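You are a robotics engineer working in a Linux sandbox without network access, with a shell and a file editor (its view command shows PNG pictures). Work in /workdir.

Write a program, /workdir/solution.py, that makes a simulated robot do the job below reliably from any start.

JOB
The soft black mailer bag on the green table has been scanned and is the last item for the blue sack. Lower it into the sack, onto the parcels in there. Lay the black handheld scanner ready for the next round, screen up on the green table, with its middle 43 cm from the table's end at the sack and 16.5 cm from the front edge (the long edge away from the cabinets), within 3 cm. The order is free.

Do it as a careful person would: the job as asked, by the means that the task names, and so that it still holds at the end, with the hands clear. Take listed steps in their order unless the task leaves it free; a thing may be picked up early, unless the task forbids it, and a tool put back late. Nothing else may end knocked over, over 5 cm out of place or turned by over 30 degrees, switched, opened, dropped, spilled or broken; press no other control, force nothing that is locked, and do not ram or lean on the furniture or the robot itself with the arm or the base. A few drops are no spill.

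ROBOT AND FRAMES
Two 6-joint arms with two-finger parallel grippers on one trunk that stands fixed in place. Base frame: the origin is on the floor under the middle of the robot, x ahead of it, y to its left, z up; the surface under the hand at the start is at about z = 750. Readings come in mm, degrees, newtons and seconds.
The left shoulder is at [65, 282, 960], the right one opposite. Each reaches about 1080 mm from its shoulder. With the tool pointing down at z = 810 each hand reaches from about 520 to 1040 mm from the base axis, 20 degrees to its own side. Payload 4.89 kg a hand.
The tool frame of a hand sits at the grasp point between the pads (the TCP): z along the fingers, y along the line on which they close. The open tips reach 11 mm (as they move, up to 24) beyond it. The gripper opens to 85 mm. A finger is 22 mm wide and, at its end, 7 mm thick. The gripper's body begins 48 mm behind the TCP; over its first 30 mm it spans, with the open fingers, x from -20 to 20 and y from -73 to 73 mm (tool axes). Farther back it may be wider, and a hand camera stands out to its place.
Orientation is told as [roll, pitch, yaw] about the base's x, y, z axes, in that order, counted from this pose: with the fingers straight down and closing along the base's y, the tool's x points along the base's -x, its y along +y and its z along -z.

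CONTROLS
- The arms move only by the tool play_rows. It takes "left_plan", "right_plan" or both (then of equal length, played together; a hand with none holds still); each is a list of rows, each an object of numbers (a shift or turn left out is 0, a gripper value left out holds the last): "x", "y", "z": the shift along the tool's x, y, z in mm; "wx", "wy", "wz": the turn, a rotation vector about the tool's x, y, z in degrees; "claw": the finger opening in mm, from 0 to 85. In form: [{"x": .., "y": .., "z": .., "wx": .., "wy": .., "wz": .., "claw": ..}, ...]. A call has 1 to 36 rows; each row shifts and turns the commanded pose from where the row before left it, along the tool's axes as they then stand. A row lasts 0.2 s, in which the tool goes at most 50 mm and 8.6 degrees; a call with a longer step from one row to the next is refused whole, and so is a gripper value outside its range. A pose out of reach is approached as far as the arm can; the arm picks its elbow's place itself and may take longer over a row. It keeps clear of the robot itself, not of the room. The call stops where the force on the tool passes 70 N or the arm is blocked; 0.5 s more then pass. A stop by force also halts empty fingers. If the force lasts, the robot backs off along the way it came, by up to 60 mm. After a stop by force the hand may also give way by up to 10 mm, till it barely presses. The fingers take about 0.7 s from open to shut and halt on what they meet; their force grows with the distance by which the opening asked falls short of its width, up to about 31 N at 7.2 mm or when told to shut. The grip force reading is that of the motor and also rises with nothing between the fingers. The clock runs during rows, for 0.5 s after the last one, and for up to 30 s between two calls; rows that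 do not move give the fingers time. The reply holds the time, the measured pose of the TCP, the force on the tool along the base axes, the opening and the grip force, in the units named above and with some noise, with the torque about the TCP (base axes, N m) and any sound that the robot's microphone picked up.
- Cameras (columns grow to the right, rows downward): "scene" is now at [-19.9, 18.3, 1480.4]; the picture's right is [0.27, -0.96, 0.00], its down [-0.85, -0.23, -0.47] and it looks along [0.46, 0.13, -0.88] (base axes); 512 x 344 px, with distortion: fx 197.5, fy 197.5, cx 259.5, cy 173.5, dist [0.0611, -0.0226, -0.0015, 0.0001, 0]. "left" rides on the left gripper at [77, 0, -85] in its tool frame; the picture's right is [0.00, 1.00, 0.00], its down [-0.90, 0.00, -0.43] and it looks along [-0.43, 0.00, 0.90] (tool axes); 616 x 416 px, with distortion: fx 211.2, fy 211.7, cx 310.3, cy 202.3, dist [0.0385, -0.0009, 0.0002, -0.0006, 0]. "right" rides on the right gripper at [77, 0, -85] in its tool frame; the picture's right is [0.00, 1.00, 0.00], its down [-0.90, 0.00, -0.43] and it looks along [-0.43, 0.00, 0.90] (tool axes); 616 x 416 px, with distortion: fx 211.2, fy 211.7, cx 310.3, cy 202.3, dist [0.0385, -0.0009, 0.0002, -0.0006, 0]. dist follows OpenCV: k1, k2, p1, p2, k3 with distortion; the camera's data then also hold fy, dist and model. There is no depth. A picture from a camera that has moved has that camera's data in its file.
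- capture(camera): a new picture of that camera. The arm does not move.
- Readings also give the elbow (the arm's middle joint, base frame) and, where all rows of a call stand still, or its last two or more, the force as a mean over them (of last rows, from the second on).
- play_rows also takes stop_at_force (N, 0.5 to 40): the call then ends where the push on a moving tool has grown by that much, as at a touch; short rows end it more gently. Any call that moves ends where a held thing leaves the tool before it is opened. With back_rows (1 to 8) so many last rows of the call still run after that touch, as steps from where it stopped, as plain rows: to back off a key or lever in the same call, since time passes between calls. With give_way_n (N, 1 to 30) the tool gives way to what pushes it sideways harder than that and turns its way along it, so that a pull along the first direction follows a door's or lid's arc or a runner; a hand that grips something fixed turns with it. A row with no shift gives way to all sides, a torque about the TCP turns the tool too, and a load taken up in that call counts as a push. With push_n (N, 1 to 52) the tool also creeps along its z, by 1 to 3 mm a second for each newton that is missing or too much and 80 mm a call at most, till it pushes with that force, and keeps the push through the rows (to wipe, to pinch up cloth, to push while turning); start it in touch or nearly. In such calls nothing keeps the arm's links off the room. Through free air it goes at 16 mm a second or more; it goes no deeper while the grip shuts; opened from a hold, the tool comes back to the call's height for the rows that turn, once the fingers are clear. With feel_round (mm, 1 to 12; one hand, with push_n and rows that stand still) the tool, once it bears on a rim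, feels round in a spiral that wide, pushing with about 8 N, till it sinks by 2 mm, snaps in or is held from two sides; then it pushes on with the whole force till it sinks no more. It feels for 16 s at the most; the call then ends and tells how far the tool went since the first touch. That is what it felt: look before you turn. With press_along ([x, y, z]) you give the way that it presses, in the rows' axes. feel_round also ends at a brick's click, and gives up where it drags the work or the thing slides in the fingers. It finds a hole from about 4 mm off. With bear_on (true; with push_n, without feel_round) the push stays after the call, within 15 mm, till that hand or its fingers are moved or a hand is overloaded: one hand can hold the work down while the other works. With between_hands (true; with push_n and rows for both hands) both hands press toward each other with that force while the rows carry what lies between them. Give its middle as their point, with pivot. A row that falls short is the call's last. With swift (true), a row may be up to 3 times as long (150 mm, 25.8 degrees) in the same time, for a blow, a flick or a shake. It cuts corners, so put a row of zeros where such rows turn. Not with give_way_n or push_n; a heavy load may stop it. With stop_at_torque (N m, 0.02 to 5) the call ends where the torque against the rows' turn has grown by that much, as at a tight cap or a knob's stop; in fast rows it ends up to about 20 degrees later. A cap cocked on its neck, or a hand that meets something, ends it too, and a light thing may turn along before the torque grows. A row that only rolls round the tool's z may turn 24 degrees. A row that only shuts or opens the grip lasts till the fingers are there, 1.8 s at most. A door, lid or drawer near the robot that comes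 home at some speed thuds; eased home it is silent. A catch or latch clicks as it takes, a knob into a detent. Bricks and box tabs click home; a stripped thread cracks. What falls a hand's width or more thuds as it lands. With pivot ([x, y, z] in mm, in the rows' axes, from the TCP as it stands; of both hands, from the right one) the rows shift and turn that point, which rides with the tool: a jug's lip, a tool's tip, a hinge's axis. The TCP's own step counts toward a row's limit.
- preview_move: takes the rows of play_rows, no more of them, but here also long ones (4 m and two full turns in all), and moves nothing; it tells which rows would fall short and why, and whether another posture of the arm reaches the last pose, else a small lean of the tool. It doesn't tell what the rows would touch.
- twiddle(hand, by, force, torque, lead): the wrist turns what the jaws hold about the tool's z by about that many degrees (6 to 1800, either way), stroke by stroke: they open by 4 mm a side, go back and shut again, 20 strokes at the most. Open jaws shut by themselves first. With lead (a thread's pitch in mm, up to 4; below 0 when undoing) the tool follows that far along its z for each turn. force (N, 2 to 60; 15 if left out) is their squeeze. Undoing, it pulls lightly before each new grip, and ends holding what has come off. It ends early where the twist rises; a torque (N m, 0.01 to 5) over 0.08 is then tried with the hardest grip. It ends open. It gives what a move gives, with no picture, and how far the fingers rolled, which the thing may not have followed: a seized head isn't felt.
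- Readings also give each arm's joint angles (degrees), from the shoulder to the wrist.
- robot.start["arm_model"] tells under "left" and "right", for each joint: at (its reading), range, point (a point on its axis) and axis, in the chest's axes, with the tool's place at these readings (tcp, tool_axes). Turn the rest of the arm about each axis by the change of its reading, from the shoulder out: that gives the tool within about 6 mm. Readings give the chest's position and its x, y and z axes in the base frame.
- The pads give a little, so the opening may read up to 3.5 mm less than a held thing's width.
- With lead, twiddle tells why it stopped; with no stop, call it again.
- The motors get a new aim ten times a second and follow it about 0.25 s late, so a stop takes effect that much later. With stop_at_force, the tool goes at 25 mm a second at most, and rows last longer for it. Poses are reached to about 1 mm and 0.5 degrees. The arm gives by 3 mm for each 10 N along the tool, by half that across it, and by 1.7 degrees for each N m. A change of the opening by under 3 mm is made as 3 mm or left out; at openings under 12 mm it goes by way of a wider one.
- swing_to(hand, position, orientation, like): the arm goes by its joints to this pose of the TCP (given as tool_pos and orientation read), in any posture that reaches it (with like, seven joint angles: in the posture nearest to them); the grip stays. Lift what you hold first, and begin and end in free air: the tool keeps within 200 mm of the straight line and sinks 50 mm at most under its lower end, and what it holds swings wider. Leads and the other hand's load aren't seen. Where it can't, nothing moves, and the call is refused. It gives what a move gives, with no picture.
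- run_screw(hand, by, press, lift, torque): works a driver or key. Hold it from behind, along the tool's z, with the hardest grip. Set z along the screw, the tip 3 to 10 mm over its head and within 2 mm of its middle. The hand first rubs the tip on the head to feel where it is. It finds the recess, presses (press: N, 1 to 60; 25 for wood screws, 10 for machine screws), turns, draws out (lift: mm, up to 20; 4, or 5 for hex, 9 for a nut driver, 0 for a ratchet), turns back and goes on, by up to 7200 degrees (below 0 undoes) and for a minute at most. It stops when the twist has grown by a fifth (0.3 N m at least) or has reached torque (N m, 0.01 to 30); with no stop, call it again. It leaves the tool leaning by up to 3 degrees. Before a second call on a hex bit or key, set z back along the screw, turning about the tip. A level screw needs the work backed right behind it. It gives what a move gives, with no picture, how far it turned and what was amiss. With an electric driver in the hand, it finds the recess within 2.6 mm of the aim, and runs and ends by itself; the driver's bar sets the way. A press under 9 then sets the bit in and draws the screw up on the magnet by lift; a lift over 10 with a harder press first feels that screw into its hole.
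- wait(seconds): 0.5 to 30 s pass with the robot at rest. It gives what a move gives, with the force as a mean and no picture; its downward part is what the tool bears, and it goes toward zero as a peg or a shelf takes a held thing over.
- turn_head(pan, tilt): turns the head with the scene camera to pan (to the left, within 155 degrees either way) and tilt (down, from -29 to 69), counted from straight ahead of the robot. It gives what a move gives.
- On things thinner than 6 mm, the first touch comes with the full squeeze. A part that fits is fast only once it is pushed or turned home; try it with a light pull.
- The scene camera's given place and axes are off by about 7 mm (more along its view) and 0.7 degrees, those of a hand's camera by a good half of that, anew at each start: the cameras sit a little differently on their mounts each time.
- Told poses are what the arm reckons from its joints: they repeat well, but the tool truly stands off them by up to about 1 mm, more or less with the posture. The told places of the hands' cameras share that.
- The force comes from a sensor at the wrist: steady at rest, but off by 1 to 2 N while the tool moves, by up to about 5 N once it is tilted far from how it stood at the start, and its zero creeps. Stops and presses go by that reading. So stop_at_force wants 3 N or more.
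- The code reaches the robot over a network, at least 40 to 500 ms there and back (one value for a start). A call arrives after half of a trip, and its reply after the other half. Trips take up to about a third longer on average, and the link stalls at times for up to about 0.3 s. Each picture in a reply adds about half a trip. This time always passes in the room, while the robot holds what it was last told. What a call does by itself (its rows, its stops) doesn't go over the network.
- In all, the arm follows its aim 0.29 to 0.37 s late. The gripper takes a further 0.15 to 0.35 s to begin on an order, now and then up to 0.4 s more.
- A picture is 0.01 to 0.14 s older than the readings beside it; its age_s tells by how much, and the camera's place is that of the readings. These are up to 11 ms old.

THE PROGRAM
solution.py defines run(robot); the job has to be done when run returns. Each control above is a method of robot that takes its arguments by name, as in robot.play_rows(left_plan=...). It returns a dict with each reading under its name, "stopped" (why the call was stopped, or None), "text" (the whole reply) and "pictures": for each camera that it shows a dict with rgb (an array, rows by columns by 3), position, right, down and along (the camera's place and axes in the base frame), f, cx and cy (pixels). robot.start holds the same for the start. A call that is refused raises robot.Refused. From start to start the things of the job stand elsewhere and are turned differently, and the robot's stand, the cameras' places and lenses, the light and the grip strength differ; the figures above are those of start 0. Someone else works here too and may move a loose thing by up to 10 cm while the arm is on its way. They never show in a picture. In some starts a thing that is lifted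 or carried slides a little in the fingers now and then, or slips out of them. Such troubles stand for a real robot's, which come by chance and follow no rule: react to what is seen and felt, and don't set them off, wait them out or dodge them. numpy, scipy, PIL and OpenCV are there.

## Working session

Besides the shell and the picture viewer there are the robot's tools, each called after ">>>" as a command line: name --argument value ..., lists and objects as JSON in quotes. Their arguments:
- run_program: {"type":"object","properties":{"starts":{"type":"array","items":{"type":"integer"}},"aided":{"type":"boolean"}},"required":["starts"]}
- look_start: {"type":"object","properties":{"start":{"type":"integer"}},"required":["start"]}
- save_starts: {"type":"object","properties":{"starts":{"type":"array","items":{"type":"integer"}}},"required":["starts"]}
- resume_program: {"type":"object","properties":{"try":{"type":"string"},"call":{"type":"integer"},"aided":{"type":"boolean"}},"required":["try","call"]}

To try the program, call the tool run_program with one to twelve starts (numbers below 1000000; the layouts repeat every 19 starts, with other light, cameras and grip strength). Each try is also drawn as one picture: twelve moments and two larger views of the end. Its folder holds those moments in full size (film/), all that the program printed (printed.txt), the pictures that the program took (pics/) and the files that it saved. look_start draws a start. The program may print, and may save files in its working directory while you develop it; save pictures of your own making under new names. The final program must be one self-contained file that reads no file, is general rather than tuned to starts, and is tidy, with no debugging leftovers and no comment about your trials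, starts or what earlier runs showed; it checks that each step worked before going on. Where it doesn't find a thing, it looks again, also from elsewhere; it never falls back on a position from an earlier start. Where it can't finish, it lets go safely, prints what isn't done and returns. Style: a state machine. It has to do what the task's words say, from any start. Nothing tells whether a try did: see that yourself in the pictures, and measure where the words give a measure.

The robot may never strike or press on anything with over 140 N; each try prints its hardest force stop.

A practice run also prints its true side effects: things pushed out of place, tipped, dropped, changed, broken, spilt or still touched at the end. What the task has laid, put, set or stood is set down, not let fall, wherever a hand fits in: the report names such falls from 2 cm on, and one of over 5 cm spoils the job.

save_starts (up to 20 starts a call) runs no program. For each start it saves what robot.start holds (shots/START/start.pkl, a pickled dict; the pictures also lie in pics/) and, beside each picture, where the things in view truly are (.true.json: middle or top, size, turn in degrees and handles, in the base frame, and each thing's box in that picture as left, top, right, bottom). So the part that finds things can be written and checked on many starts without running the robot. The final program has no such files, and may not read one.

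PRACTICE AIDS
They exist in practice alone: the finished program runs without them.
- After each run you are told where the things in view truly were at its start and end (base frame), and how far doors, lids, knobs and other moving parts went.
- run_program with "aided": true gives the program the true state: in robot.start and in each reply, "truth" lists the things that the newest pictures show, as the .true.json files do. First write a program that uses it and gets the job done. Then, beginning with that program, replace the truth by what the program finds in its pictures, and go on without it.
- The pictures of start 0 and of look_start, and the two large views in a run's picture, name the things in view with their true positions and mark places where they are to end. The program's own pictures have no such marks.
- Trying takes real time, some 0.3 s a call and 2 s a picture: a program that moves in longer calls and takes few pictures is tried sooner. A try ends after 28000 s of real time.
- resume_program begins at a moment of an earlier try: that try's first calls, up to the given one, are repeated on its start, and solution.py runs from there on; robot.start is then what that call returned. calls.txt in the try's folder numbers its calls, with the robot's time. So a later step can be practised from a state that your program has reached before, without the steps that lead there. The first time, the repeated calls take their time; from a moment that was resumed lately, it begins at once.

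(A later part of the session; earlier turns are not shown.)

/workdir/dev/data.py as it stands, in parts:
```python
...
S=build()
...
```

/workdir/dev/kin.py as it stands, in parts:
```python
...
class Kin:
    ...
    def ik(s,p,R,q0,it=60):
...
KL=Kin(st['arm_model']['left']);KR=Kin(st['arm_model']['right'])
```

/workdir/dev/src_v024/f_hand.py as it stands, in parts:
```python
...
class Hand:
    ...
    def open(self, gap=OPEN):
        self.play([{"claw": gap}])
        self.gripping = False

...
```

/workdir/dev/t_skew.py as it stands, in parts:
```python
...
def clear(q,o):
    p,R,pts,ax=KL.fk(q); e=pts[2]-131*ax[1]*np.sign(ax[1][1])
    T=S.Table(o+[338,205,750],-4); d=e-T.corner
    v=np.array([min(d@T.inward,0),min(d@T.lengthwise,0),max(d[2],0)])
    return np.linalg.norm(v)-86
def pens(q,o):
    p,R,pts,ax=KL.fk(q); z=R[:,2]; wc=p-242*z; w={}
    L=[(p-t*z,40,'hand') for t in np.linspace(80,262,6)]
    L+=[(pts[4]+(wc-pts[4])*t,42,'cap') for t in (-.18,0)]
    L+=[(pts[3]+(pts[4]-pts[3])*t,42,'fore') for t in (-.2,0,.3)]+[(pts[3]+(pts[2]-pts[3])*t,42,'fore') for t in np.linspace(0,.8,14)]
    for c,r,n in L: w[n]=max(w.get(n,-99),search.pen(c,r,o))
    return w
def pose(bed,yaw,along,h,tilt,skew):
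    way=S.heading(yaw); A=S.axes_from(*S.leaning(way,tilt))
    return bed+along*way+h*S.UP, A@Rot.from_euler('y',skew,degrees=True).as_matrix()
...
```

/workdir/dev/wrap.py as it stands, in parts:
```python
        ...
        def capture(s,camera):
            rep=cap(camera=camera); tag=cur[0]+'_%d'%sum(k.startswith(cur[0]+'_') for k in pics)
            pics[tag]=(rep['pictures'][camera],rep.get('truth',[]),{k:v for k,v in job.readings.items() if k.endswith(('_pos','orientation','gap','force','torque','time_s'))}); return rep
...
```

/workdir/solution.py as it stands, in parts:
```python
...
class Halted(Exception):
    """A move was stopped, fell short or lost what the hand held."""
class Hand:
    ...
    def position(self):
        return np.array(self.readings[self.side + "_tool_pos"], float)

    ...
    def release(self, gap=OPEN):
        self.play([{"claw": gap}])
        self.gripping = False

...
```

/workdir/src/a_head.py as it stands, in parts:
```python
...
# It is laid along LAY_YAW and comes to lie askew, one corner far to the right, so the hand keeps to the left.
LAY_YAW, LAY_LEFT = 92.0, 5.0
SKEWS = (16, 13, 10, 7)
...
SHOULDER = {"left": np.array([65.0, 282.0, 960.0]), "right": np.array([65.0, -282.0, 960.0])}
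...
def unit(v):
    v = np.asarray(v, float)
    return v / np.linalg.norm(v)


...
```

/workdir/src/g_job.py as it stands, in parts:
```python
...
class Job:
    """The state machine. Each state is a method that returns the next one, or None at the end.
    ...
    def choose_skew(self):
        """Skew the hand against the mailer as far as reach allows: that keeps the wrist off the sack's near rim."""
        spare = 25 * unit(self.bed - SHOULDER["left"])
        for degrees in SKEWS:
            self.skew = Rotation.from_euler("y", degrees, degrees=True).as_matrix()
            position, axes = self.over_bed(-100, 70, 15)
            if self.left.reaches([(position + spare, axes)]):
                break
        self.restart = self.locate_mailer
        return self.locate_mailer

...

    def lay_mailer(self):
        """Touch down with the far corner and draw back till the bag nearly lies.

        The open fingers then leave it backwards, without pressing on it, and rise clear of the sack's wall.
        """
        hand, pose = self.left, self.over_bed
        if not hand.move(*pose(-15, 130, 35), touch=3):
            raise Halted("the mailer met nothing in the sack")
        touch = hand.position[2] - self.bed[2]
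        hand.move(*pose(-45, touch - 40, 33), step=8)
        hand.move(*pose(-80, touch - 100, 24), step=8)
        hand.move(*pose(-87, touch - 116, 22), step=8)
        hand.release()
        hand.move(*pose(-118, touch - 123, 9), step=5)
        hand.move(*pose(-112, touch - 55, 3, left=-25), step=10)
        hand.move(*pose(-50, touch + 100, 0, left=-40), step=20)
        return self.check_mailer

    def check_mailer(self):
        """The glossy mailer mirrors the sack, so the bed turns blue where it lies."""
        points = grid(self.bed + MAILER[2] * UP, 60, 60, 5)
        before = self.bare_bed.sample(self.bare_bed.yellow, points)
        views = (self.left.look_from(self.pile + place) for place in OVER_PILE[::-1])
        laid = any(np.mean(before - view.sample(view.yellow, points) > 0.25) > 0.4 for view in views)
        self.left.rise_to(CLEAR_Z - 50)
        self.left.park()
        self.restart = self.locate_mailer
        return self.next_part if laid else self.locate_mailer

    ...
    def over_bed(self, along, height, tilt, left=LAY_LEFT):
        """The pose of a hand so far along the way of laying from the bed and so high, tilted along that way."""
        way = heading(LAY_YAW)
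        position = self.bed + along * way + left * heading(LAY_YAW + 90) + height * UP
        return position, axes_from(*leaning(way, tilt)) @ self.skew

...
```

>>> resume_program --try "043_start10" --call 40 --aided true

```text
start 10: the program ran to its end; ended at 104 s after 20 calls; force stops 0; side effects: none; picture: runs/047_start10/film.png
truly, at the start (base frame, mm): black mailer bag middle [569.0, -71.0, 874.0]; blue sack middle [865.0, 426.0, 321.0]; handheld scanner middle [884.0, -196.0, 760.0], turned -37.0 degrees; green table top [727.0, -549.0, 750.0], turned -94.0 degrees; held parcel middle [570.0, -80.0, 804.0], turned -90.0 degrees; front scan key middle [849.0, -244.0, 770.0], slid to -0.0 (shut 0.0, open 1.0); left scan key middle [861.0, -164.0, 760.0], slid to -0.0 (shut 0.0, open 1.0)
truly, at the end (base frame, mm): black mailer bag middle [741.0, 483.0, 247.0]; blue sack middle [864.0, 426.0, 321.0]; handheld scanner middle [884.0, -196.0, 760.0], turned -37.0 degrees; green table top [727.0, -549.0, 750.0], turned -94.0 degrees; small oblong parcel middle [921.0, 380.0, 256.0], turned 0.0 degrees; wide bagged parcel middle [798.0, 425.0, 209.0], turned -90.0 degrees; small upright parcel middle [983.0, 531.0, 253.0], turned -42.0 degrees; long bagged carton middle [775.0, 425.0, 76.0], turned -92.0 degrees; left cabinet left door middle [1134.0, 331.0, 383.0], turned to 4.6 degrees (shut 0.0, open 100.0); big bagged carton middle [950.0, 425.0, 95.0], turned -90.0 degrees; held parcel middle [570.0, -80.0, 804.0], turned -90.0 degrees; front scan key middle [849.0, -244.0, 770.0], slid to -0.0 (shut 0.0, open 1.0)
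truly, parts that move: front scan key slides from 0 (shut) to 1 (open) mm: -0 at the start, -0 to -0 on the way, -0 at the end; left scan key slides from 0 (shut) to 1 (open) mm: -0 at the start, -0 to -0 on the way, -0 at the end; left cabinet left door turns from 0 (shut) to 100 (open) degrees: 4.6 at the start, 4.6 to 4.6 on the way, 4.6 at the end
- 726 426 373 g24 F 1 1 0 m 717 499 302
o 726 432 376 g46 F 2 1 -1 m 691 533 247
o 726 438 380 g66 F 2 2 -1 m 691 533 247
o 726 444 384 g85 F 1 2 -1 m 691 533 247
-41.96267542805595 -48.80000000000001
- 726 429 359 g85 F 2 2 -1 m 691 533 247
- 726 416 334 g85 F 2 2 0 m 691 533 247
- 727 406 311 g85 F 2 2 -1 m 691 533 247
- 727 384 312 g85 F 1 1 -1 m 691 533 247
- 726 426 423 g85 F 1 1 -1 m 691 533 247
```

```bash
cd /workdir && cat > dev/t_tilt.py <<'EOF'
import sys; sys.path.insert(0,'dev')
from t_skew import *
for name,a in [('touch',(-15,200,35)),('mid',(-45,160,33)),('old',(-80,100,24)),('oldlow',(-98,52,10)),('a',(-76,105,28)),('b',(-66,105,28)),('c',(-66,105,31)),('d',(-60,100,33))]:
    out=f'{name:7s}{a}'
    for o,skew in (([-50,-50,0.],16),([0,50,0.],16),([50,-50,0.],7),([50,-50,0.],13),([50,50,0.],13)):
        o=np.array(o); q=np.array([1.3,82,0,80,160,125,4.])
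        q,e=KL.ik(*pose(o+[728,480,235],92,*a,skew),q)
        out+=f' | e{e:.0f} tb{clear(q,o):.0f} '+' '.join(f'{k[0]}{v:.0f}' for k,v in pens(q,o).items())
    print(out)
EOF
python3 dev/t_tilt.py
```

```text
touch  (-15, 200, 35) | e0 tb210 h-43 c-46 f-61 | e0 tb168 h-43 c-25 f-37 | e0 tb166 h-38 c4 f-15 | e0 tb156 h-41 c-29 f-46 | e0 tb138 h-41 c-16 f-24
mid    (-45, 160, 33) | e0 tb172 h-16 c-17 f-55 | e0 tb130 h-16 c-1 f-27 | e0 tb126 h-11 c12 f3 | e0 tb114 h-15 c-11 f-23 | e0 tb98 h-15 c4 f-4
old    (-80, 100, 24) | e0 tb131 h-11 c-11 f-31 | e0 tb87 h-11 c5 f1 | e0 tb85 h-8 c17 f42 | e0 tb72 h-10 c-5 f26 | e0 tb53 h-10 c10 f35
oldlow (-98, 52, 10) | e0 tb120 h-48 c-29 f-2 | e0 tb70 h-48 c-21 f33 | e0 tb79 h-47 c12 f80 | e0 tb66 h-48 c-15 f73 | e0 tb35 h-48 c-12 f77
a      (-76, 105, 28) | e0 tb126 h1 c-2 f-33 | e0 tb82 h1 c14 f-2 | e0 tb79 h5 c22 f41 | e0 tb64 h2 c4 f25 | e0 tb47 h2 c19 f34
b      (-66, 105, 28) | e0 tb130 h-9 c-10 f-30 | e0 tb85 h-9 c6 f1 | e0 tb84 h-5 c18 f43 | e0 tb70 h-8 c-4 f27 | e0 tb50 h-8 c11 f36
c      (-66, 105, 31) | e0 tb122 h3 c-1 f-30 | e0 tb76 h3 c15 f2 | e0 tb73 h8 c23 f44 | e0 tb59 h5 c5 f33 | e0 tb40 h5 c20 f39
d      (-60, 100, 33) | e0 tb114 h6 c-0 f-27 | e0 tb67 h6 c16 f9 | e0 tb65 h10 c24 f54 | e0 tb50 h8 c6 f43 | e0 tb29 h8 c21 f50
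```

```bash
cd /workdir && python3 - <<'EOF'
p='src/g_job.py'; s=open(p).read()
a=s.index('    def lay_mailer(self):'); b=s.index('    def check_mailer(self):')
s=s[:a]+'''    def lay_mailer(self):
        """Touch down with the far corner, draw back till the bag nearly lies, and let its near corner slide out.

        Bent further, that corner would jam on a fingertip. The hand then rises over the bag, clear of the sack's wall.
        """
        hand, pose = self.left, self.over_bed
        if not hand.move(*pose(-15, 130, 35), touch=3):
            raise Halted("the mailer met nothing in the sack")
        touch = hand.position[2] - self.bed[2]
        hand.move(*pose(-45, touch - 40, 33), step=8)
        hand.move(*pose(-76, touch - 95, 28), step=8)
        hand.release()
        hand.move(*pose(-70, touch - 45, 8, left=-15), step=8)
        hand.move(*pose(-45, touch + 100, 0, left=-40), step=20)
        return self.check_mailer

'''+s[b:]
open(p,'w').write(s)
p='src/a_head.py'; s=open(p).read()
s=s.replace('LAY_YAW, LAY_LEFT = 92.0, 5.0','LAY_YAW, LAY_LEFT = 92.0, 2.0')
open(p,'w').write(s)
EOF
cat > dev/e25.py <<'EOF'


def run(robot):
    from PIL import Image
    job=Job(robot); L=job.left; R=job.right; r=job.readings; job.parts=job.parts[:1]
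    lay=job.lay_mailer
    def lay_mailer():
        o=np.round((job.bed-[733,478,0])/50)*50; o[2]=0
        mv=L.move; rl=L.release; out=[]
        def bag():
            for t in robot.capture(camera='left')['truth']:
                if 'mailer' in t['name']: return '%d,%d,%d'%tuple(np.array(t['centre'])-o)
        def move(*a,**k):
            t=mv(*a,**k)
            out.append(('z%.0f '%L.position[2] if len(out) in (0,2) else '')+(bag() if len(out)>=2 else '')+'|'); return t
        def rel(*a): rl(*a); out.append('o '+bag()+'|')
        L.move=move; L.release=rel; nxt=lay(); L.move=mv; L.release=rl
        print('skew',np.degrees(Rotation.from_matrix(job.skew).magnitude()).round(),'bed',job.bed.round()-o,*out)
        return nxt
    job.lay_mailer=lay_mailer
    job.run()
EOF
cat src/*.py dev/e25.py > solution.py
```

```text
(no output)
```

>>> run_program --starts '[10,12,14,3,17,7,0,8,29,31,33,36]' --aided true

```text
start 10: the program ran to its end; ended at 99 s after 56 calls; force stops 0; side effects: none; picture: runs/048_start10/film.png
truly, at the start (base frame, mm): black mailer bag middle [569.0, -71.0, 874.0]; blue sack middle [865.0, 426.0, 321.0]; handheld scanner middle [884.0, -196.0, 760.0], turned -37.0 degrees; green table top [727.0, -549.0, 750.0], turned -94.0 degrees; held parcel middle [570.0, -80.0, 804.0], turned -90.0 degrees; front scan key middle [849.0, -244.0, 770.0], slid to -0.0 (shut 0.0, open 1.0); left scan key middle [861.0, -164.0, 760.0], slid to -0.0 (shut 0.0, open 1.0)
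truly, at the end (base frame, mm): black mailer bag middle [766.0, 425.0, 255.0]; blue sack middle [864.0, 426.0, 320.0]; handheld scanner middle [884.0, -196.0, 760.0], turned -37.0 degrees; green table top [727.0, -549.0, 750.0], turned -94.0 degrees; held parcel middle [570.0, -80.0, 804.0], turned -90.0 degrees; front scan key middle [849.0, -244.0, 770.0], slid to -0.0 (shut 0.0, open 1.0)
truly, parts that move: front scan key slides from 0 (shut) to 1 (open) mm: -0 at the start, -0 to -0 on the way, -0 at the end; left scan key slides from 0 (shut) to 1 (open) mm: -0 at the start, -0 to -0 on the way, -0 at the end; left cabinet left door turns from 0 (shut) to 100 (open) degrees: 4.6 at the start, 4.6 to 4.6 on the way, 4.6 at the end
skew 10.0 bed [729. 476. 240.] z434 | | z340 719,477,282| o 713,478,270| 716,475,255| 716,475,255|
Done.

start 12: the program ran to its end; ended at 92 s after 57 calls; force stops 0; side effects: none; picture: runs/048_start12/film.png
truly, at the start (base frame, mm): black mailer bag middle [569.0, -71.0, 874.0]; blue sack middle [865.0, 426.0, 321.0]; handheld scanner middle [1028.0, -10.0, 760.0], turned -37.0 degrees; green table top [727.0, -549.0, 750.0], turned -94.0 degrees; held parcel middle [570.0, -80.0, 804.0], turned -90.0 degrees
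truly, at the end (base frame, mm): black mailer bag middle [777.0, 413.0, 258.0]; blue sack middle [864.0, 426.0, 320.0]; handheld scanner middle [1028.0, -10.0, 760.0], turned -37.0 degrees; green table top [727.0, -549.0, 750.0], turned -94.0 degrees; held parcel middle [570.0, -80.0, 804.0], turned -90.0 degrees
truly, parts that move: left cabinet left door turns from 0 (shut) to 100 (open) degrees: 4.6 at the start, 4.6 to 4.6 on the way, 4.6 at the end; left scan key slides from 0 (shut) to 1 (open) mm: -0 at the start, -0 to -0 on the way, -0 at the end; front scan key slides from 0 (shut) to 1 (open) mm: -0 at the start, -0 to -0 on the way, -0 at the end
skew 7.0 bed [748. 473. 231.] z436 | | z341 738,471,287| o 727,463,258| 727,463,258| 727,463,258|
Done.

start 14: the program ran to its end; ended at 87 s after 55 calls; force stops 0; side effects: none; picture: runs/048_start14/film.png
truly, at the start (base frame, mm): black mailer bag middle [569.0, 29.0, 874.0]; blue sack middle [865.0, 526.0, 321.0]; handheld scanner middle [833.0, -132.0, 760.0], turned -37.0 degrees; green table top [727.0, -449.0, 750.0], turned -94.0 degrees; held parcel middle [570.0, 20.0, 804.0], turned -90.0 degrees; front scan key middle [798.0, -180.0, 770.0], slid to -0.0 (shut 0.0, open 1.0); left scan key middle [810.0, -100.0, 760.0], slid to -0.0 (shut 0.0, open 1.0)
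truly, at the end (base frame, mm): black mailer bag middle [770.0, 537.0, 256.0]; blue sack middle [864.0, 526.0, 320.0]; handheld scanner middle [833.0, -132.0, 760.0], turned -37.0 degrees; green table top [727.0, -449.0, 750.0], turned -94.0 degrees; held parcel middle [570.0, 20.0, 804.0], turned -90.0 degrees; front scan key middle [798.0, -180.0, 770.0], slid to -0.0 (shut 0.0, open 1.0)
truly, parts that move: front scan key slides from 0 (shut) to 1 (open) mm: -0 at the start, -0 to -0 on the way, -0 at the end; left scan key slides from 0 (shut) to 1 (open) mm: -0 at the start, -0 to -0 on the way, -0 at the end; left cabinet left door turns from 0 (shut) to 100 (open) degrees: 4.6 at the start, 4.6 to 4.6 on the way, 4.6 at the end
skew 13.0 bed [734. 488. 243.] z438 | | z343 725,488,284| o 720,487,256| 720,487,256| 720,487,256|
Done.

start 3: the program ran to its end; ended at 98 s after 54 calls; force stops 0; side effects: none; picture: runs/048_start3/film.png
truly, at the start (base frame, mm): black mailer bag middle [469.0, -71.0, 874.0]; blue sack middle [765.0, 426.0, 321.0]; handheld scanner middle [816.0, 38.0, 760.0], turned -37.0 degrees; green table top [627.0, -549.0, 750.0], turned -94.0 degrees; held parcel middle [470.0, -80.0, 804.0], turned -90.0 degrees; front scan key middle [781.0, -10.0, 770.0], slid to -0.0 (shut 0.0, open 1.0)
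truly, at the end (base frame, mm): black mailer bag middle [665.0, 432.0, 255.0]; blue sack middle [765.0, 426.0, 321.0]; handheld scanner middle [816.0, 38.0, 760.0], turned -37.0 degrees; green table top [627.0, -549.0, 750.0], turned -94.0 degrees; held parcel middle [470.0, -80.0, 804.0], turned -90.0 degrees
truly, parts that move: front scan key slides from 0 (shut) to 1 (open) mm: -0 at the start, -0 to -0 on the way, -0 at the end; left scan key slides from 0 (shut) to 1 (open) mm: -0 at the start, -0 to -0 on the way, -0 at the end; left cabinet left door turns from 0 (shut) to 100 (open) degrees: 4.6 at the start, 4.6 to 4.6 on the way, 4.6 at the end
skew 16.0 bed [731. 484. 240.] z436 | | z341 721,484,283| o 715,482,255| 715,482,255| 715,482,255|
Done.

start 17: the program ran to its end; ended at 86 s after 54 calls; force stops 0; side effects: none; picture: runs/048_start17/film.png
truly, at the start (base frame, mm): black mailer bag middle [469.0, -71.0, 874.0]; blue sack middle [765.0, 426.0, 321.0]; handheld scanner middle [860.0, 13.0, 760.0], turned -37.0 degrees; green table top [627.0, -549.0, 750.0], turned -94.0 degrees; held parcel middle [470.0, -80.0, 804.0], turned -90.0 degrees; front scan key middle [825.0, -35.0, 770.0], slid to -0.0 (shut 0.0, open 1.0); left scan key middle [837.0, 45.0, 760.0], slid to -0.0 (shut 0.0, open 1.0)
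truly, at the end (base frame, mm): black mailer bag middle [669.0, 429.0, 256.0]; blue sack middle [764.0, 426.0, 321.0]; handheld scanner middle [860.0, 13.0, 760.0], turned -37.0 degrees; green table top [627.0, -549.0, 750.0], turned -94.0 degrees; held parcel middle [470.0, -80.0, 804.0], turned -90.0 degrees
truly, parts that move: front scan key slides from 0 (shut) to 1 (open) mm: -0 at the start, -0 to -0 on the way, -0 at the end; left scan key slides from 0 (shut) to 1 (open) mm: -0 at the start, -0 to -0 on the way, -0 at the end; left cabinet left door turns from 0 (shut) to 100 (open) degrees: 4.6 at the start, 4.6 to 4.6 on the way, 4.6 at the end
skew 16.0 bed [730. 480. 239.] z430 | | z335 722,481,281| o 718,483,270| 719,479,256| 719,479,256|
Done.

start 7: the program ran to its end; ended at 94 s after 54 calls; force stops 0; side effects: none; picture: runs/048_start7/film.png
truly, at the start (base frame, mm): black mailer bag middle [469.0, 29.0, 874.0]; blue sack middle [765.0, 526.0, 321.0]; handheld scanner middle [714.0, 127.0, 760.0], turned -37.0 degrees; green table top [627.0, -449.0, 750.0], turned -94.0 degrees; held parcel middle [470.0, 20.0, 804.0], turned -90.0 degrees; front scan key middle [679.0, 79.0, 770.0], slid to -0.0 (shut 0.0, open 1.0); left scan key middle [691.0, 159.0, 760.0], slid to -0.0 (shut 0.0, open 1.0)
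truly, at the end (base frame, mm): black mailer bag middle [667.0, 524.0, 255.0]; blue sack middle [764.0, 526.0, 321.0]; handheld scanner middle [714.0, 127.0, 760.0], turned -37.0 degrees; green table top [627.0, -449.0, 750.0], turned -94.0 degrees; held parcel middle [470.0, 20.0, 804.0], turned -90.0 degrees
truly, parts that move: front scan key slides from 0 (shut) to 1 (open) mm: -0 at the start, -0 to -0 on the way, -0 at the end; left scan key slides from 0 (shut) to 1 (open) mm: -0 at the start, -0 to -0 on the way, -0 at the end; left cabinet left door turns from 0 (shut) to 100 (open) degrees: 4.6 at the start, 4.6 to 4.6 on the way, 4.6 at the end
skew 16.0 bed [736. 480. 243.] z445 | | z351 723,480,286| o 715,478,275| 717,474,255| 717,474,255|
Done.

start 0: the program ran to its end; ended at 84 s after 54 calls; force stops 0; side effects: none; picture: runs/048_start0/film.png
truly, at the start (base frame, mm): black mailer bag middle [519.0, -21.0, 874.0]; blue sack middle [815.0, 476.0, 321.0]; handheld scanner middle [886.0, 7.0, 760.0], turned -37.0 degrees; green table top [677.0, -499.0, 750.0], turned -94.0 degrees; held parcel middle [520.0, -30.0, 804.0], turned -90.0 degrees; tall parcel middle [891.0, -422.0, 843.0], turned -45.0 degrees; long parcel middle [711.0, -533.0, 787.0], turned -52.0 degrees; front scan key middle [851.0, -41.0, 770.0], slid to -0.0 (shut 0.0, open 1.0); left scan key middle [863.0, 39.0, 760.0], slid to -0.0 (shut 0.0, open 1.0); orange-taped parcel middle [1001.0, -211.0, 765.0], turned -87.0 degrees
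truly, at the end (base frame, mm): black mailer bag middle [703.0, 464.0, 251.0]; blue sack middle [814.0, 476.0, 321.0]; handheld scanner middle [886.0, 7.0, 760.0], turned -37.0 degrees; green table top [677.0, -499.0, 750.0], turned -94.0 degrees; held parcel middle [520.0, -30.0, 804.0], turned -90.0 degrees
truly, parts that move: front scan key slides from 0 (shut) to 1 (open) mm: -0 at the start, -0 to -0 on the way, -0 at the end; left scan key slides from 0 (shut) to 1 (open) mm: -0 at the start, -0 to -0 on the way, -0 at the end; left cabinet left door turns from 0 (shut) to 100 (open) degrees: 4.6 at the start, 4.6 to 4.6 on the way, 4.6 at the end
skew 16.0 bed [726. 475. 245.] z437 | | z343 711,474,282| o 703,464,251| 703,464,251| 703,464,251|
Done.

start 8: the program ran to its end; ended at 85 s after 54 calls; force stops 0; side effects: none; picture: runs/048_start8/film.png
truly, at the start (base frame, mm): black mailer bag middle [519.0, 29.0, 874.0]; blue sack middle [815.0, 526.0, 321.0]; handheld scanner middle [752.0, -56.0, 760.0], turned -37.0 degrees; green table top [677.0, -449.0, 750.0], turned -94.0 degrees; front scan key middle [717.0, -104.0, 770.0], slid to -0.0 (shut 0.0, open 1.0); held parcel middle [520.0, 20.0, 804.0], turned -90.0 degrees; left scan key middle [729.0, -24.0, 760.0], slid to -0.0 (shut 0.0, open 1.0); tall parcel middle [891.0, -372.0, 843.0], turned -45.0 degrees; long parcel middle [711.0, -483.0, 787.0], turned -52.0 degrees
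truly, at the end (base frame, mm): black mailer bag middle [732.0, 517.0, 261.0]; blue sack middle [814.0, 526.0, 321.0]; handheld scanner middle [752.0, -56.0, 760.0], turned -37.0 degrees; green table top [677.0, -449.0, 750.0], turned -94.0 degrees; held parcel middle [520.0, 20.0, 804.0], turned -90.0 degrees; front scan key middle [717.0, -104.0, 770.0], slid to -0.0 (shut 0.0, open 1.0)
truly, parts that move: front scan key slides from 0 (shut) to 1 (open) mm: -0 at the start, -0 to -0 on the way, -0 at the end; left scan key slides from 0 (shut) to 1 (open) mm: -0 at the start, -0 to -0 on the way, -0 at the end; left cabinet left door turns from 0 (shut) to 100 (open) degrees: 4.6 at the start, 4.6 to 4.6 on the way, 4.6 at the end
skew 16.0 bed [746. 469. 248.] z442 | | z348 739,471,290| o 733,471,279| 732,467,261| 732,467,261|
Done.

start 29: the program ran to its end; ended at 93 s after 56 calls; force stops 0; side effects: none; picture: runs/048_start29/film.png
truly, at the start (base frame, mm): black mailer bag middle [569.0, -71.0, 874.0]; blue sack middle [865.0, 426.0, 321.0]; handheld scanner middle [884.0, -196.0, 760.0], turned -37.0 degrees; green table top [727.0, -549.0, 750.0], turned -94.0 degrees; held parcel middle [570.0, -80.0, 804.0], turned -90.0 degrees; front scan key middle [849.0, -244.0, 770.0], slid to -0.0 (shut 0.0, open 1.0); left scan key middle [861.0, -164.0, 760.0], slid to -0.0 (shut 0.0, open 1.0); tall parcel middle [941.0, -472.0, 843.0], turned -45.0 degrees; long parcel middle [761.0, -583.0, 787.0], turned -52.0 degrees
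truly, at the end (base frame, mm): black mailer bag middle [751.0, 420.0, 250.0]; blue sack middle [864.0, 426.0, 321.0]; handheld scanner middle [884.0, -196.0, 760.0], turned -37.0 degrees; green table top [727.0, -549.0, 750.0], turned -94.0 degrees; held parcel middle [570.0, -80.0, 804.0], turned -90.0 degrees; front scan key middle [849.0, -244.0, 770.0], slid to -0.0 (shut 0.0, open 1.0)
truly, parts that move: front scan key slides from 0 (shut) to 1 (open) mm: -0 at the start, -0 to -0 on the way, -0 at the end; left scan key slides from 0 (shut) to 1 (open) mm: -0 at the start, -0 to -0 on the way, -0 at the end; left cabinet left door turns from 0 (shut) to 100 (open) degrees: 4.6 at the start, 4.6 to 4.6 on the way, 4.6 at the end
skew 10.0 bed [731. 482. 246.] z439 | | z345 715,479,283| o 701,470,250| 701,470,250| 701,470,250|
Done.

start 31: the program ran to its end; ended at 89 s after 56 calls; force stops 0; side effects: none; picture: runs/048_start31/film.png
truly, at the start (base frame, mm): black mailer bag middle [569.0, -71.0, 874.0]; blue sack middle [865.0, 426.0, 321.0]; handheld scanner middle [1028.0, -10.0, 760.0], turned -37.0 degrees; green table top [727.0, -549.0, 750.0], turned -94.0 degrees; held parcel middle [570.0, -80.0, 804.0], turned -90.0 degrees
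truly, at the end (base frame, mm): black mailer bag middle [772.0, 445.0, 257.0]; blue sack middle [864.0, 426.0, 321.0]; handheld scanner middle [1028.0, -10.0, 760.0], turned -37.0 degrees; green table top [727.0, -549.0, 750.0], turned -94.0 degrees; held parcel middle [570.0, -80.0, 804.0], turned -90.0 degrees
truly, parts that move: left scan key slides from 0 (shut) to 1 (open) mm: -0 at the start, -0 to -0 on the way, -0 at the end; left cabinet left door turns from 0 (shut) to 100 (open) degrees: 4.6 at the start, 4.6 to 4.6 on the way, 4.6 at the end; front scan key slides from 0 (shut) to 1 (open) mm: -0 at the start, -0 to -0 on the way, -0 at the end
skew 10.0 bed [735. 490. 246.] z433 | | z338 728,489,285| o 722,495,257| 722,495,257| 722,495,257|
Done.

start 33: the program ran to its end; ended at 100 s after 55 calls; force stops 0; side effects: none; picture: runs/048_start33/film.png
truly, at the start (base frame, mm): black mailer bag middle [569.0, 29.0, 874.0]; blue sack middle [865.0, 526.0, 321.0]; handheld scanner middle [833.0, -132.0, 760.0], turned -37.0 degrees; green table top [727.0, -449.0, 750.0], turned -94.0 degrees; held parcel middle [570.0, 20.0, 804.0], turned -90.0 degrees; front scan key middle [798.0, -180.0, 770.0], slid to -0.0 (shut 0.0, open 1.0); left scan key middle [810.0, -100.0, 760.0], slid to -0.0 (shut 0.0, open 1.0)
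truly, at the end (base frame, mm): black mailer bag middle [775.0, 517.0, 258.0]; blue sack middle [864.0, 526.0, 320.0]; handheld scanner middle [833.0, -132.0, 760.0], turned -37.0 degrees; green table top [727.0, -449.0, 750.0], turned -94.0 degrees; held parcel middle [570.0, 20.0, 804.0], turned -90.0 degrees; front scan key middle [798.0, -180.0, 770.0], slid to -0.0 (shut 0.0, open 1.0)
truly, parts that move: front scan key slides from 0 (shut) to 1 (open) mm: -0 at the start, -0 to -0 on the way, -0 at the end; left scan key slides from 0 (shut) to 1 (open) mm: -0 at the start, -0 to -0 on the way, -0 at the end; left cabinet left door turns from 0 (shut) to 100 (open) degrees: 4.6 at the start, 4.6 to 4.6 on the way, 4.6 at the end
skew 13.0 bed [735. 467. 240.] z431 | | z337 729,469,283| o 723,470,273| 725,467,258| 725,467,258|
Done.

start 36: the program ran to its end; ended at 90 s after 54 calls; force stops 0; side effects: none; picture: runs/048_start36/film.png
truly, at the start (base frame, mm): black mailer bag middle [469.0, -71.0, 874.0]; blue sack middle [765.0, 426.0, 321.0]; handheld scanner middle [860.0, 13.0, 760.0], turned -37.0 degrees; green table top [627.0, -549.0, 750.0], turned -94.0 degrees; held parcel middle [470.0, -80.0, 804.0], turned -90.0 degrees; tall parcel middle [841.0, -472.0, 843.0], turned -45.0 degrees; long parcel middle [661.0, -583.0, 787.0], turned -52.0 degrees; front scan key middle [825.0, -35.0, 770.0], slid to -0.0 (shut 0.0, open 1.0); orange-taped parcel middle [951.0, -261.0, 765.0], turned -87.0 degrees
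truly, at the end (base frame, mm): black mailer bag middle [671.0, 431.0, 256.0]; blue sack middle [765.0, 426.0, 321.0]; handheld scanner middle [860.0, 13.0, 760.0], turned -37.0 degrees; green table top [627.0, -549.0, 750.0], turned -94.0 degrees; held parcel middle [470.0, -80.0, 804.0], turned -90.0 degrees
truly, parts that move: front scan key slides from 0 (shut) to 1 (open) mm: -0 at the start, -0 to -0 on the way, -0 at the end; left scan key slides from 0 (shut) to 1 (open) mm: -0 at the start, -0 to -0 on the way, -0 at the end; left cabinet left door turns from 0 (shut) to 100 (open) degrees: 4.6 at the start, 4.6 to 4.6 on the way, 4.6 at the end
skew 16.0 bed [731. 479. 225.] z433 | | z339 724,481,284| o 721,481,256| 721,481,256| 721,481,256|
Done.
```

```bash
cd /workdir && cat > dev/t_tilt.py <<'EOF'
import sys; sys.path.insert(0,'dev')
from t_skew import *
for name,a,left,spare in [('test old',(-100,70,15),9,25),('test new',(-76,90,28),9,25),('release',(-76,100,28),9,0),('up1',(-70,150,8),-8,0),('up2',(-45,295,0),-40,0)]:
  print(name)
  for o in ([50,-50,0.],[50,50,0.],[0,50,0.]):
    out=f'  {o[:2]}'
    for skew in (7,10,13,16):
        o=np.array(o); q=np.array([1.3,82,0,80,160,125,4.]); bed=o+[738-left,480,235]
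        p,A=pose(bed,92,*a,skew)
        q,e=KL.ik(p+spare*S.unit(bed-S.SHOULDER['left']),A,q)
        out+=f' | {skew}: e{e:.0f} q{q[3]:.0f} tb{clear(q,o):.0f} '+' '.join(f'{k[0]}{v:.0f}' for k,v in pens(q,o).items())
    print(out)
EOF
python3 dev/t_tilt.py
```

```text
test old
  [50, -50] | 7: e0 q24 tb53 h-26 c-3 f86 | 10: e22 q17 tb49 h-28 c-20 f72 | 13: e94 q11 tb49 h-33 c-30 f28 | 16: e109 q2 tb50 h-40 c-44 f-58
  [50, 50] | 7: e0 q30 tb24 h-28 c5 f84 | 10: e0 q25 tb15 h-29 c-4 f85 | 13: e23 q17 tb7 h-33 c-13 f71 | 16: e104 q12 tb7 h-38 c-23 f38
  [0, 50] | 7: e0 q48 tb64 h-28 c6 f47 | 10: e0 q45 tb59 h-29 c-3 f39 | 13: e0 q41 tb53 h-30 c-7 f32 | 16: e0 q37 tb46 h-30 c-12 f27
test new
  [50, -50] | 7: e0 q22 tb38 h5 c9 f83 | 10: e39 q14 tb37 h1 c-1 f50 | 13: e122 q12 tb38 h-1 c-6 f35 | 16: e96 q2 tb39 h-8 c-22 f-59
  [50, 50] | 7: e0 q29 tb12 h3 c22 f80 | 10: e0 q24 tb2 h2 c18 f81 | 13: e29 q16 tb-3 h-3 c7 f58 | 16: e114 q13 tb-3 h-7 c1 f41
  [0, 50] | 7: e0 q47 tb54 h3 c23 f42 | 10: e0 q44 tb50 h2 c18 f33 | 13: e0 q41 tb44 h0 c13 f26 | 16: e0 q36 tb37 h-1 c8 f20
release
  [50, -50] | 7: e0 q37 tb73 h6 c22 f44 | 10: e0 q33 tb67 h4 c10 f36 | 13: e0 q28 tb59 h3 c4 f33 | 16: e0 q21 tb48 h1 c-1 f33
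  [50, 50] | 7: e0 q42 tb55 h6 c33 f54 | 10: e0 q39 tb49 h4 c24 f45 | 13: e0 q34 tb40 h3 c19 f38 | 16: e0 q29 tb29 h1 c14 f35
  [0, 50] | 7: e0 q57 tb89 h6 c34 f31 | 10: e0 q54 tb86 h4 c25 f21 | 13: e0 q51 tb82 h3 c20 f11 | 16: e0 q47 tb76 h1 c14 f2
up1
  [50, -50] | 7: e0 q51 tb165 h-95 c-15 f-8 | 10: e0 q47 tb159 h-96 c-29 f-22 | 13: e0 q43 tb152 h-96 c-43 f-35 | 16: e0 q38 tb143 h-97 c-57 f-47
  [50, 50] | 7: e0 q52 tb143 h-95 c-14 f6 | 10: e0 q48 tb137 h-96 c-28 f-9 | 13: e0 q44 tb128 h-96 c-41 f-22 | 16: e0 q40 tb118 h-97 c-55 f-34
  [0, 50] | 7: e0 q65 tb175 h-95 c-14 f3 | 10: e0 q62 tb171 h-96 c-28 f-10 | 13: e0 q59 tb166 h-96 c-41 f-24 | 16: e0 q56 tb160 h-97 c-55 f-37
up2
  [50, -50] | 7: e0 q59 tb276 h-99 c-99 f-99 | 10: e0 q55 tb269 h-99 c-99 f-99 | 13: e0 q51 tb260 h-99 c-99 f-99 | 16: e0 q47 tb249 h-99 c-99 f-99
  [50, 50] | 7: e0 q58 tb253 h-99 c-99 f-99 | 10: e0 q55 tb245 h-99 c-99 f-99 | 13: e0 q51 tb235 h-99 c-99 f-99 | 16: e0 q46 tb224 h-99 c-99 f-99
  [0, 50] | 7: e0 q71 tb289 h-99 c-99 f-99 | 10: e0 q68 tb283 h-99 c-99 f-99 | 13: e0 q65 tb276 h-99 c-99 f-99 | 16: e0 q61 tb268 h-99 c-99 f-99
```

```bash
cd /workdir && python3 - <<'EOF'
p='src/g_job.py'; s=open(p).read()
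s=s.replace("self.over_bed(-100, 70, 15)","self.over_bed(-76, 100, 28)")
s=s.replace("""        Bent further, that corner would jam on a fingertip. The hand then rises over the bag, clear of the sack's wall.
""","""        Bent further, that corner would jam on a fingertip. The hand rises over the bag, clear of the sack's wall.
""")
s=s.replace("pose(-70, touch - 45, 8, left=-15)","pose(-70, touch - 45, 8, left=-8)")
open(p,'w').write(s)
p='src/a_head.py'; s=open(p).read()
s=s.replace('LAY_YAW, LAY_LEFT = 92.0, 2.0','LAY_YAW, LAY_LEFT = 92.0, 9.0')
open(p,'w').write(s)
EOF
cat src/*.py > solution.py; awk 'length>116{print FILENAME": "FNR}' solution.py; python3 -m pyflakes solution.py 2>&1 | head; python3 -c "import solution"; cp solution.py dev/solution_049.py; python3 -c "
c=[20026,31415,42424,57721,61803,73205,84147,99883,141421,223607,271828,302775]
print([x%19 for x in c])
import random
random.seed(5)
used=set()
for rep in range(3):
    out=[]
    for l in range(19):
        while True:
            n=random.randrange(1000,999000)
            if n%19==l: break
        out.append(n)
    print(out)
"
```

```text
python3.13: No module named pyflakes
[0, 8, 16, 18, 15, 17, 15, 0, 4, 15, 14, 10]
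[215726, 23618, 836952, 328627, 333188, 187098, 508294, 630826, 35310, 651538, 493915, 396313, 355920, 797538, 382085, 309126, 263869, 209302, 230678]
[936130, 117212, 695706, 565538, 21626, 128806, 258425, 256298, 560413, 28908, 487892, 755565, 819653, 852258, 46678, 114471, 782740, 779397, 393375]
[189031, 90384, 557481, 569433, 698368, 304879, 206099, 494026, 843209, 972961, 330135, 170802, 277279, 329074, 1078, 54089, 834382, 559472, 925622]
```

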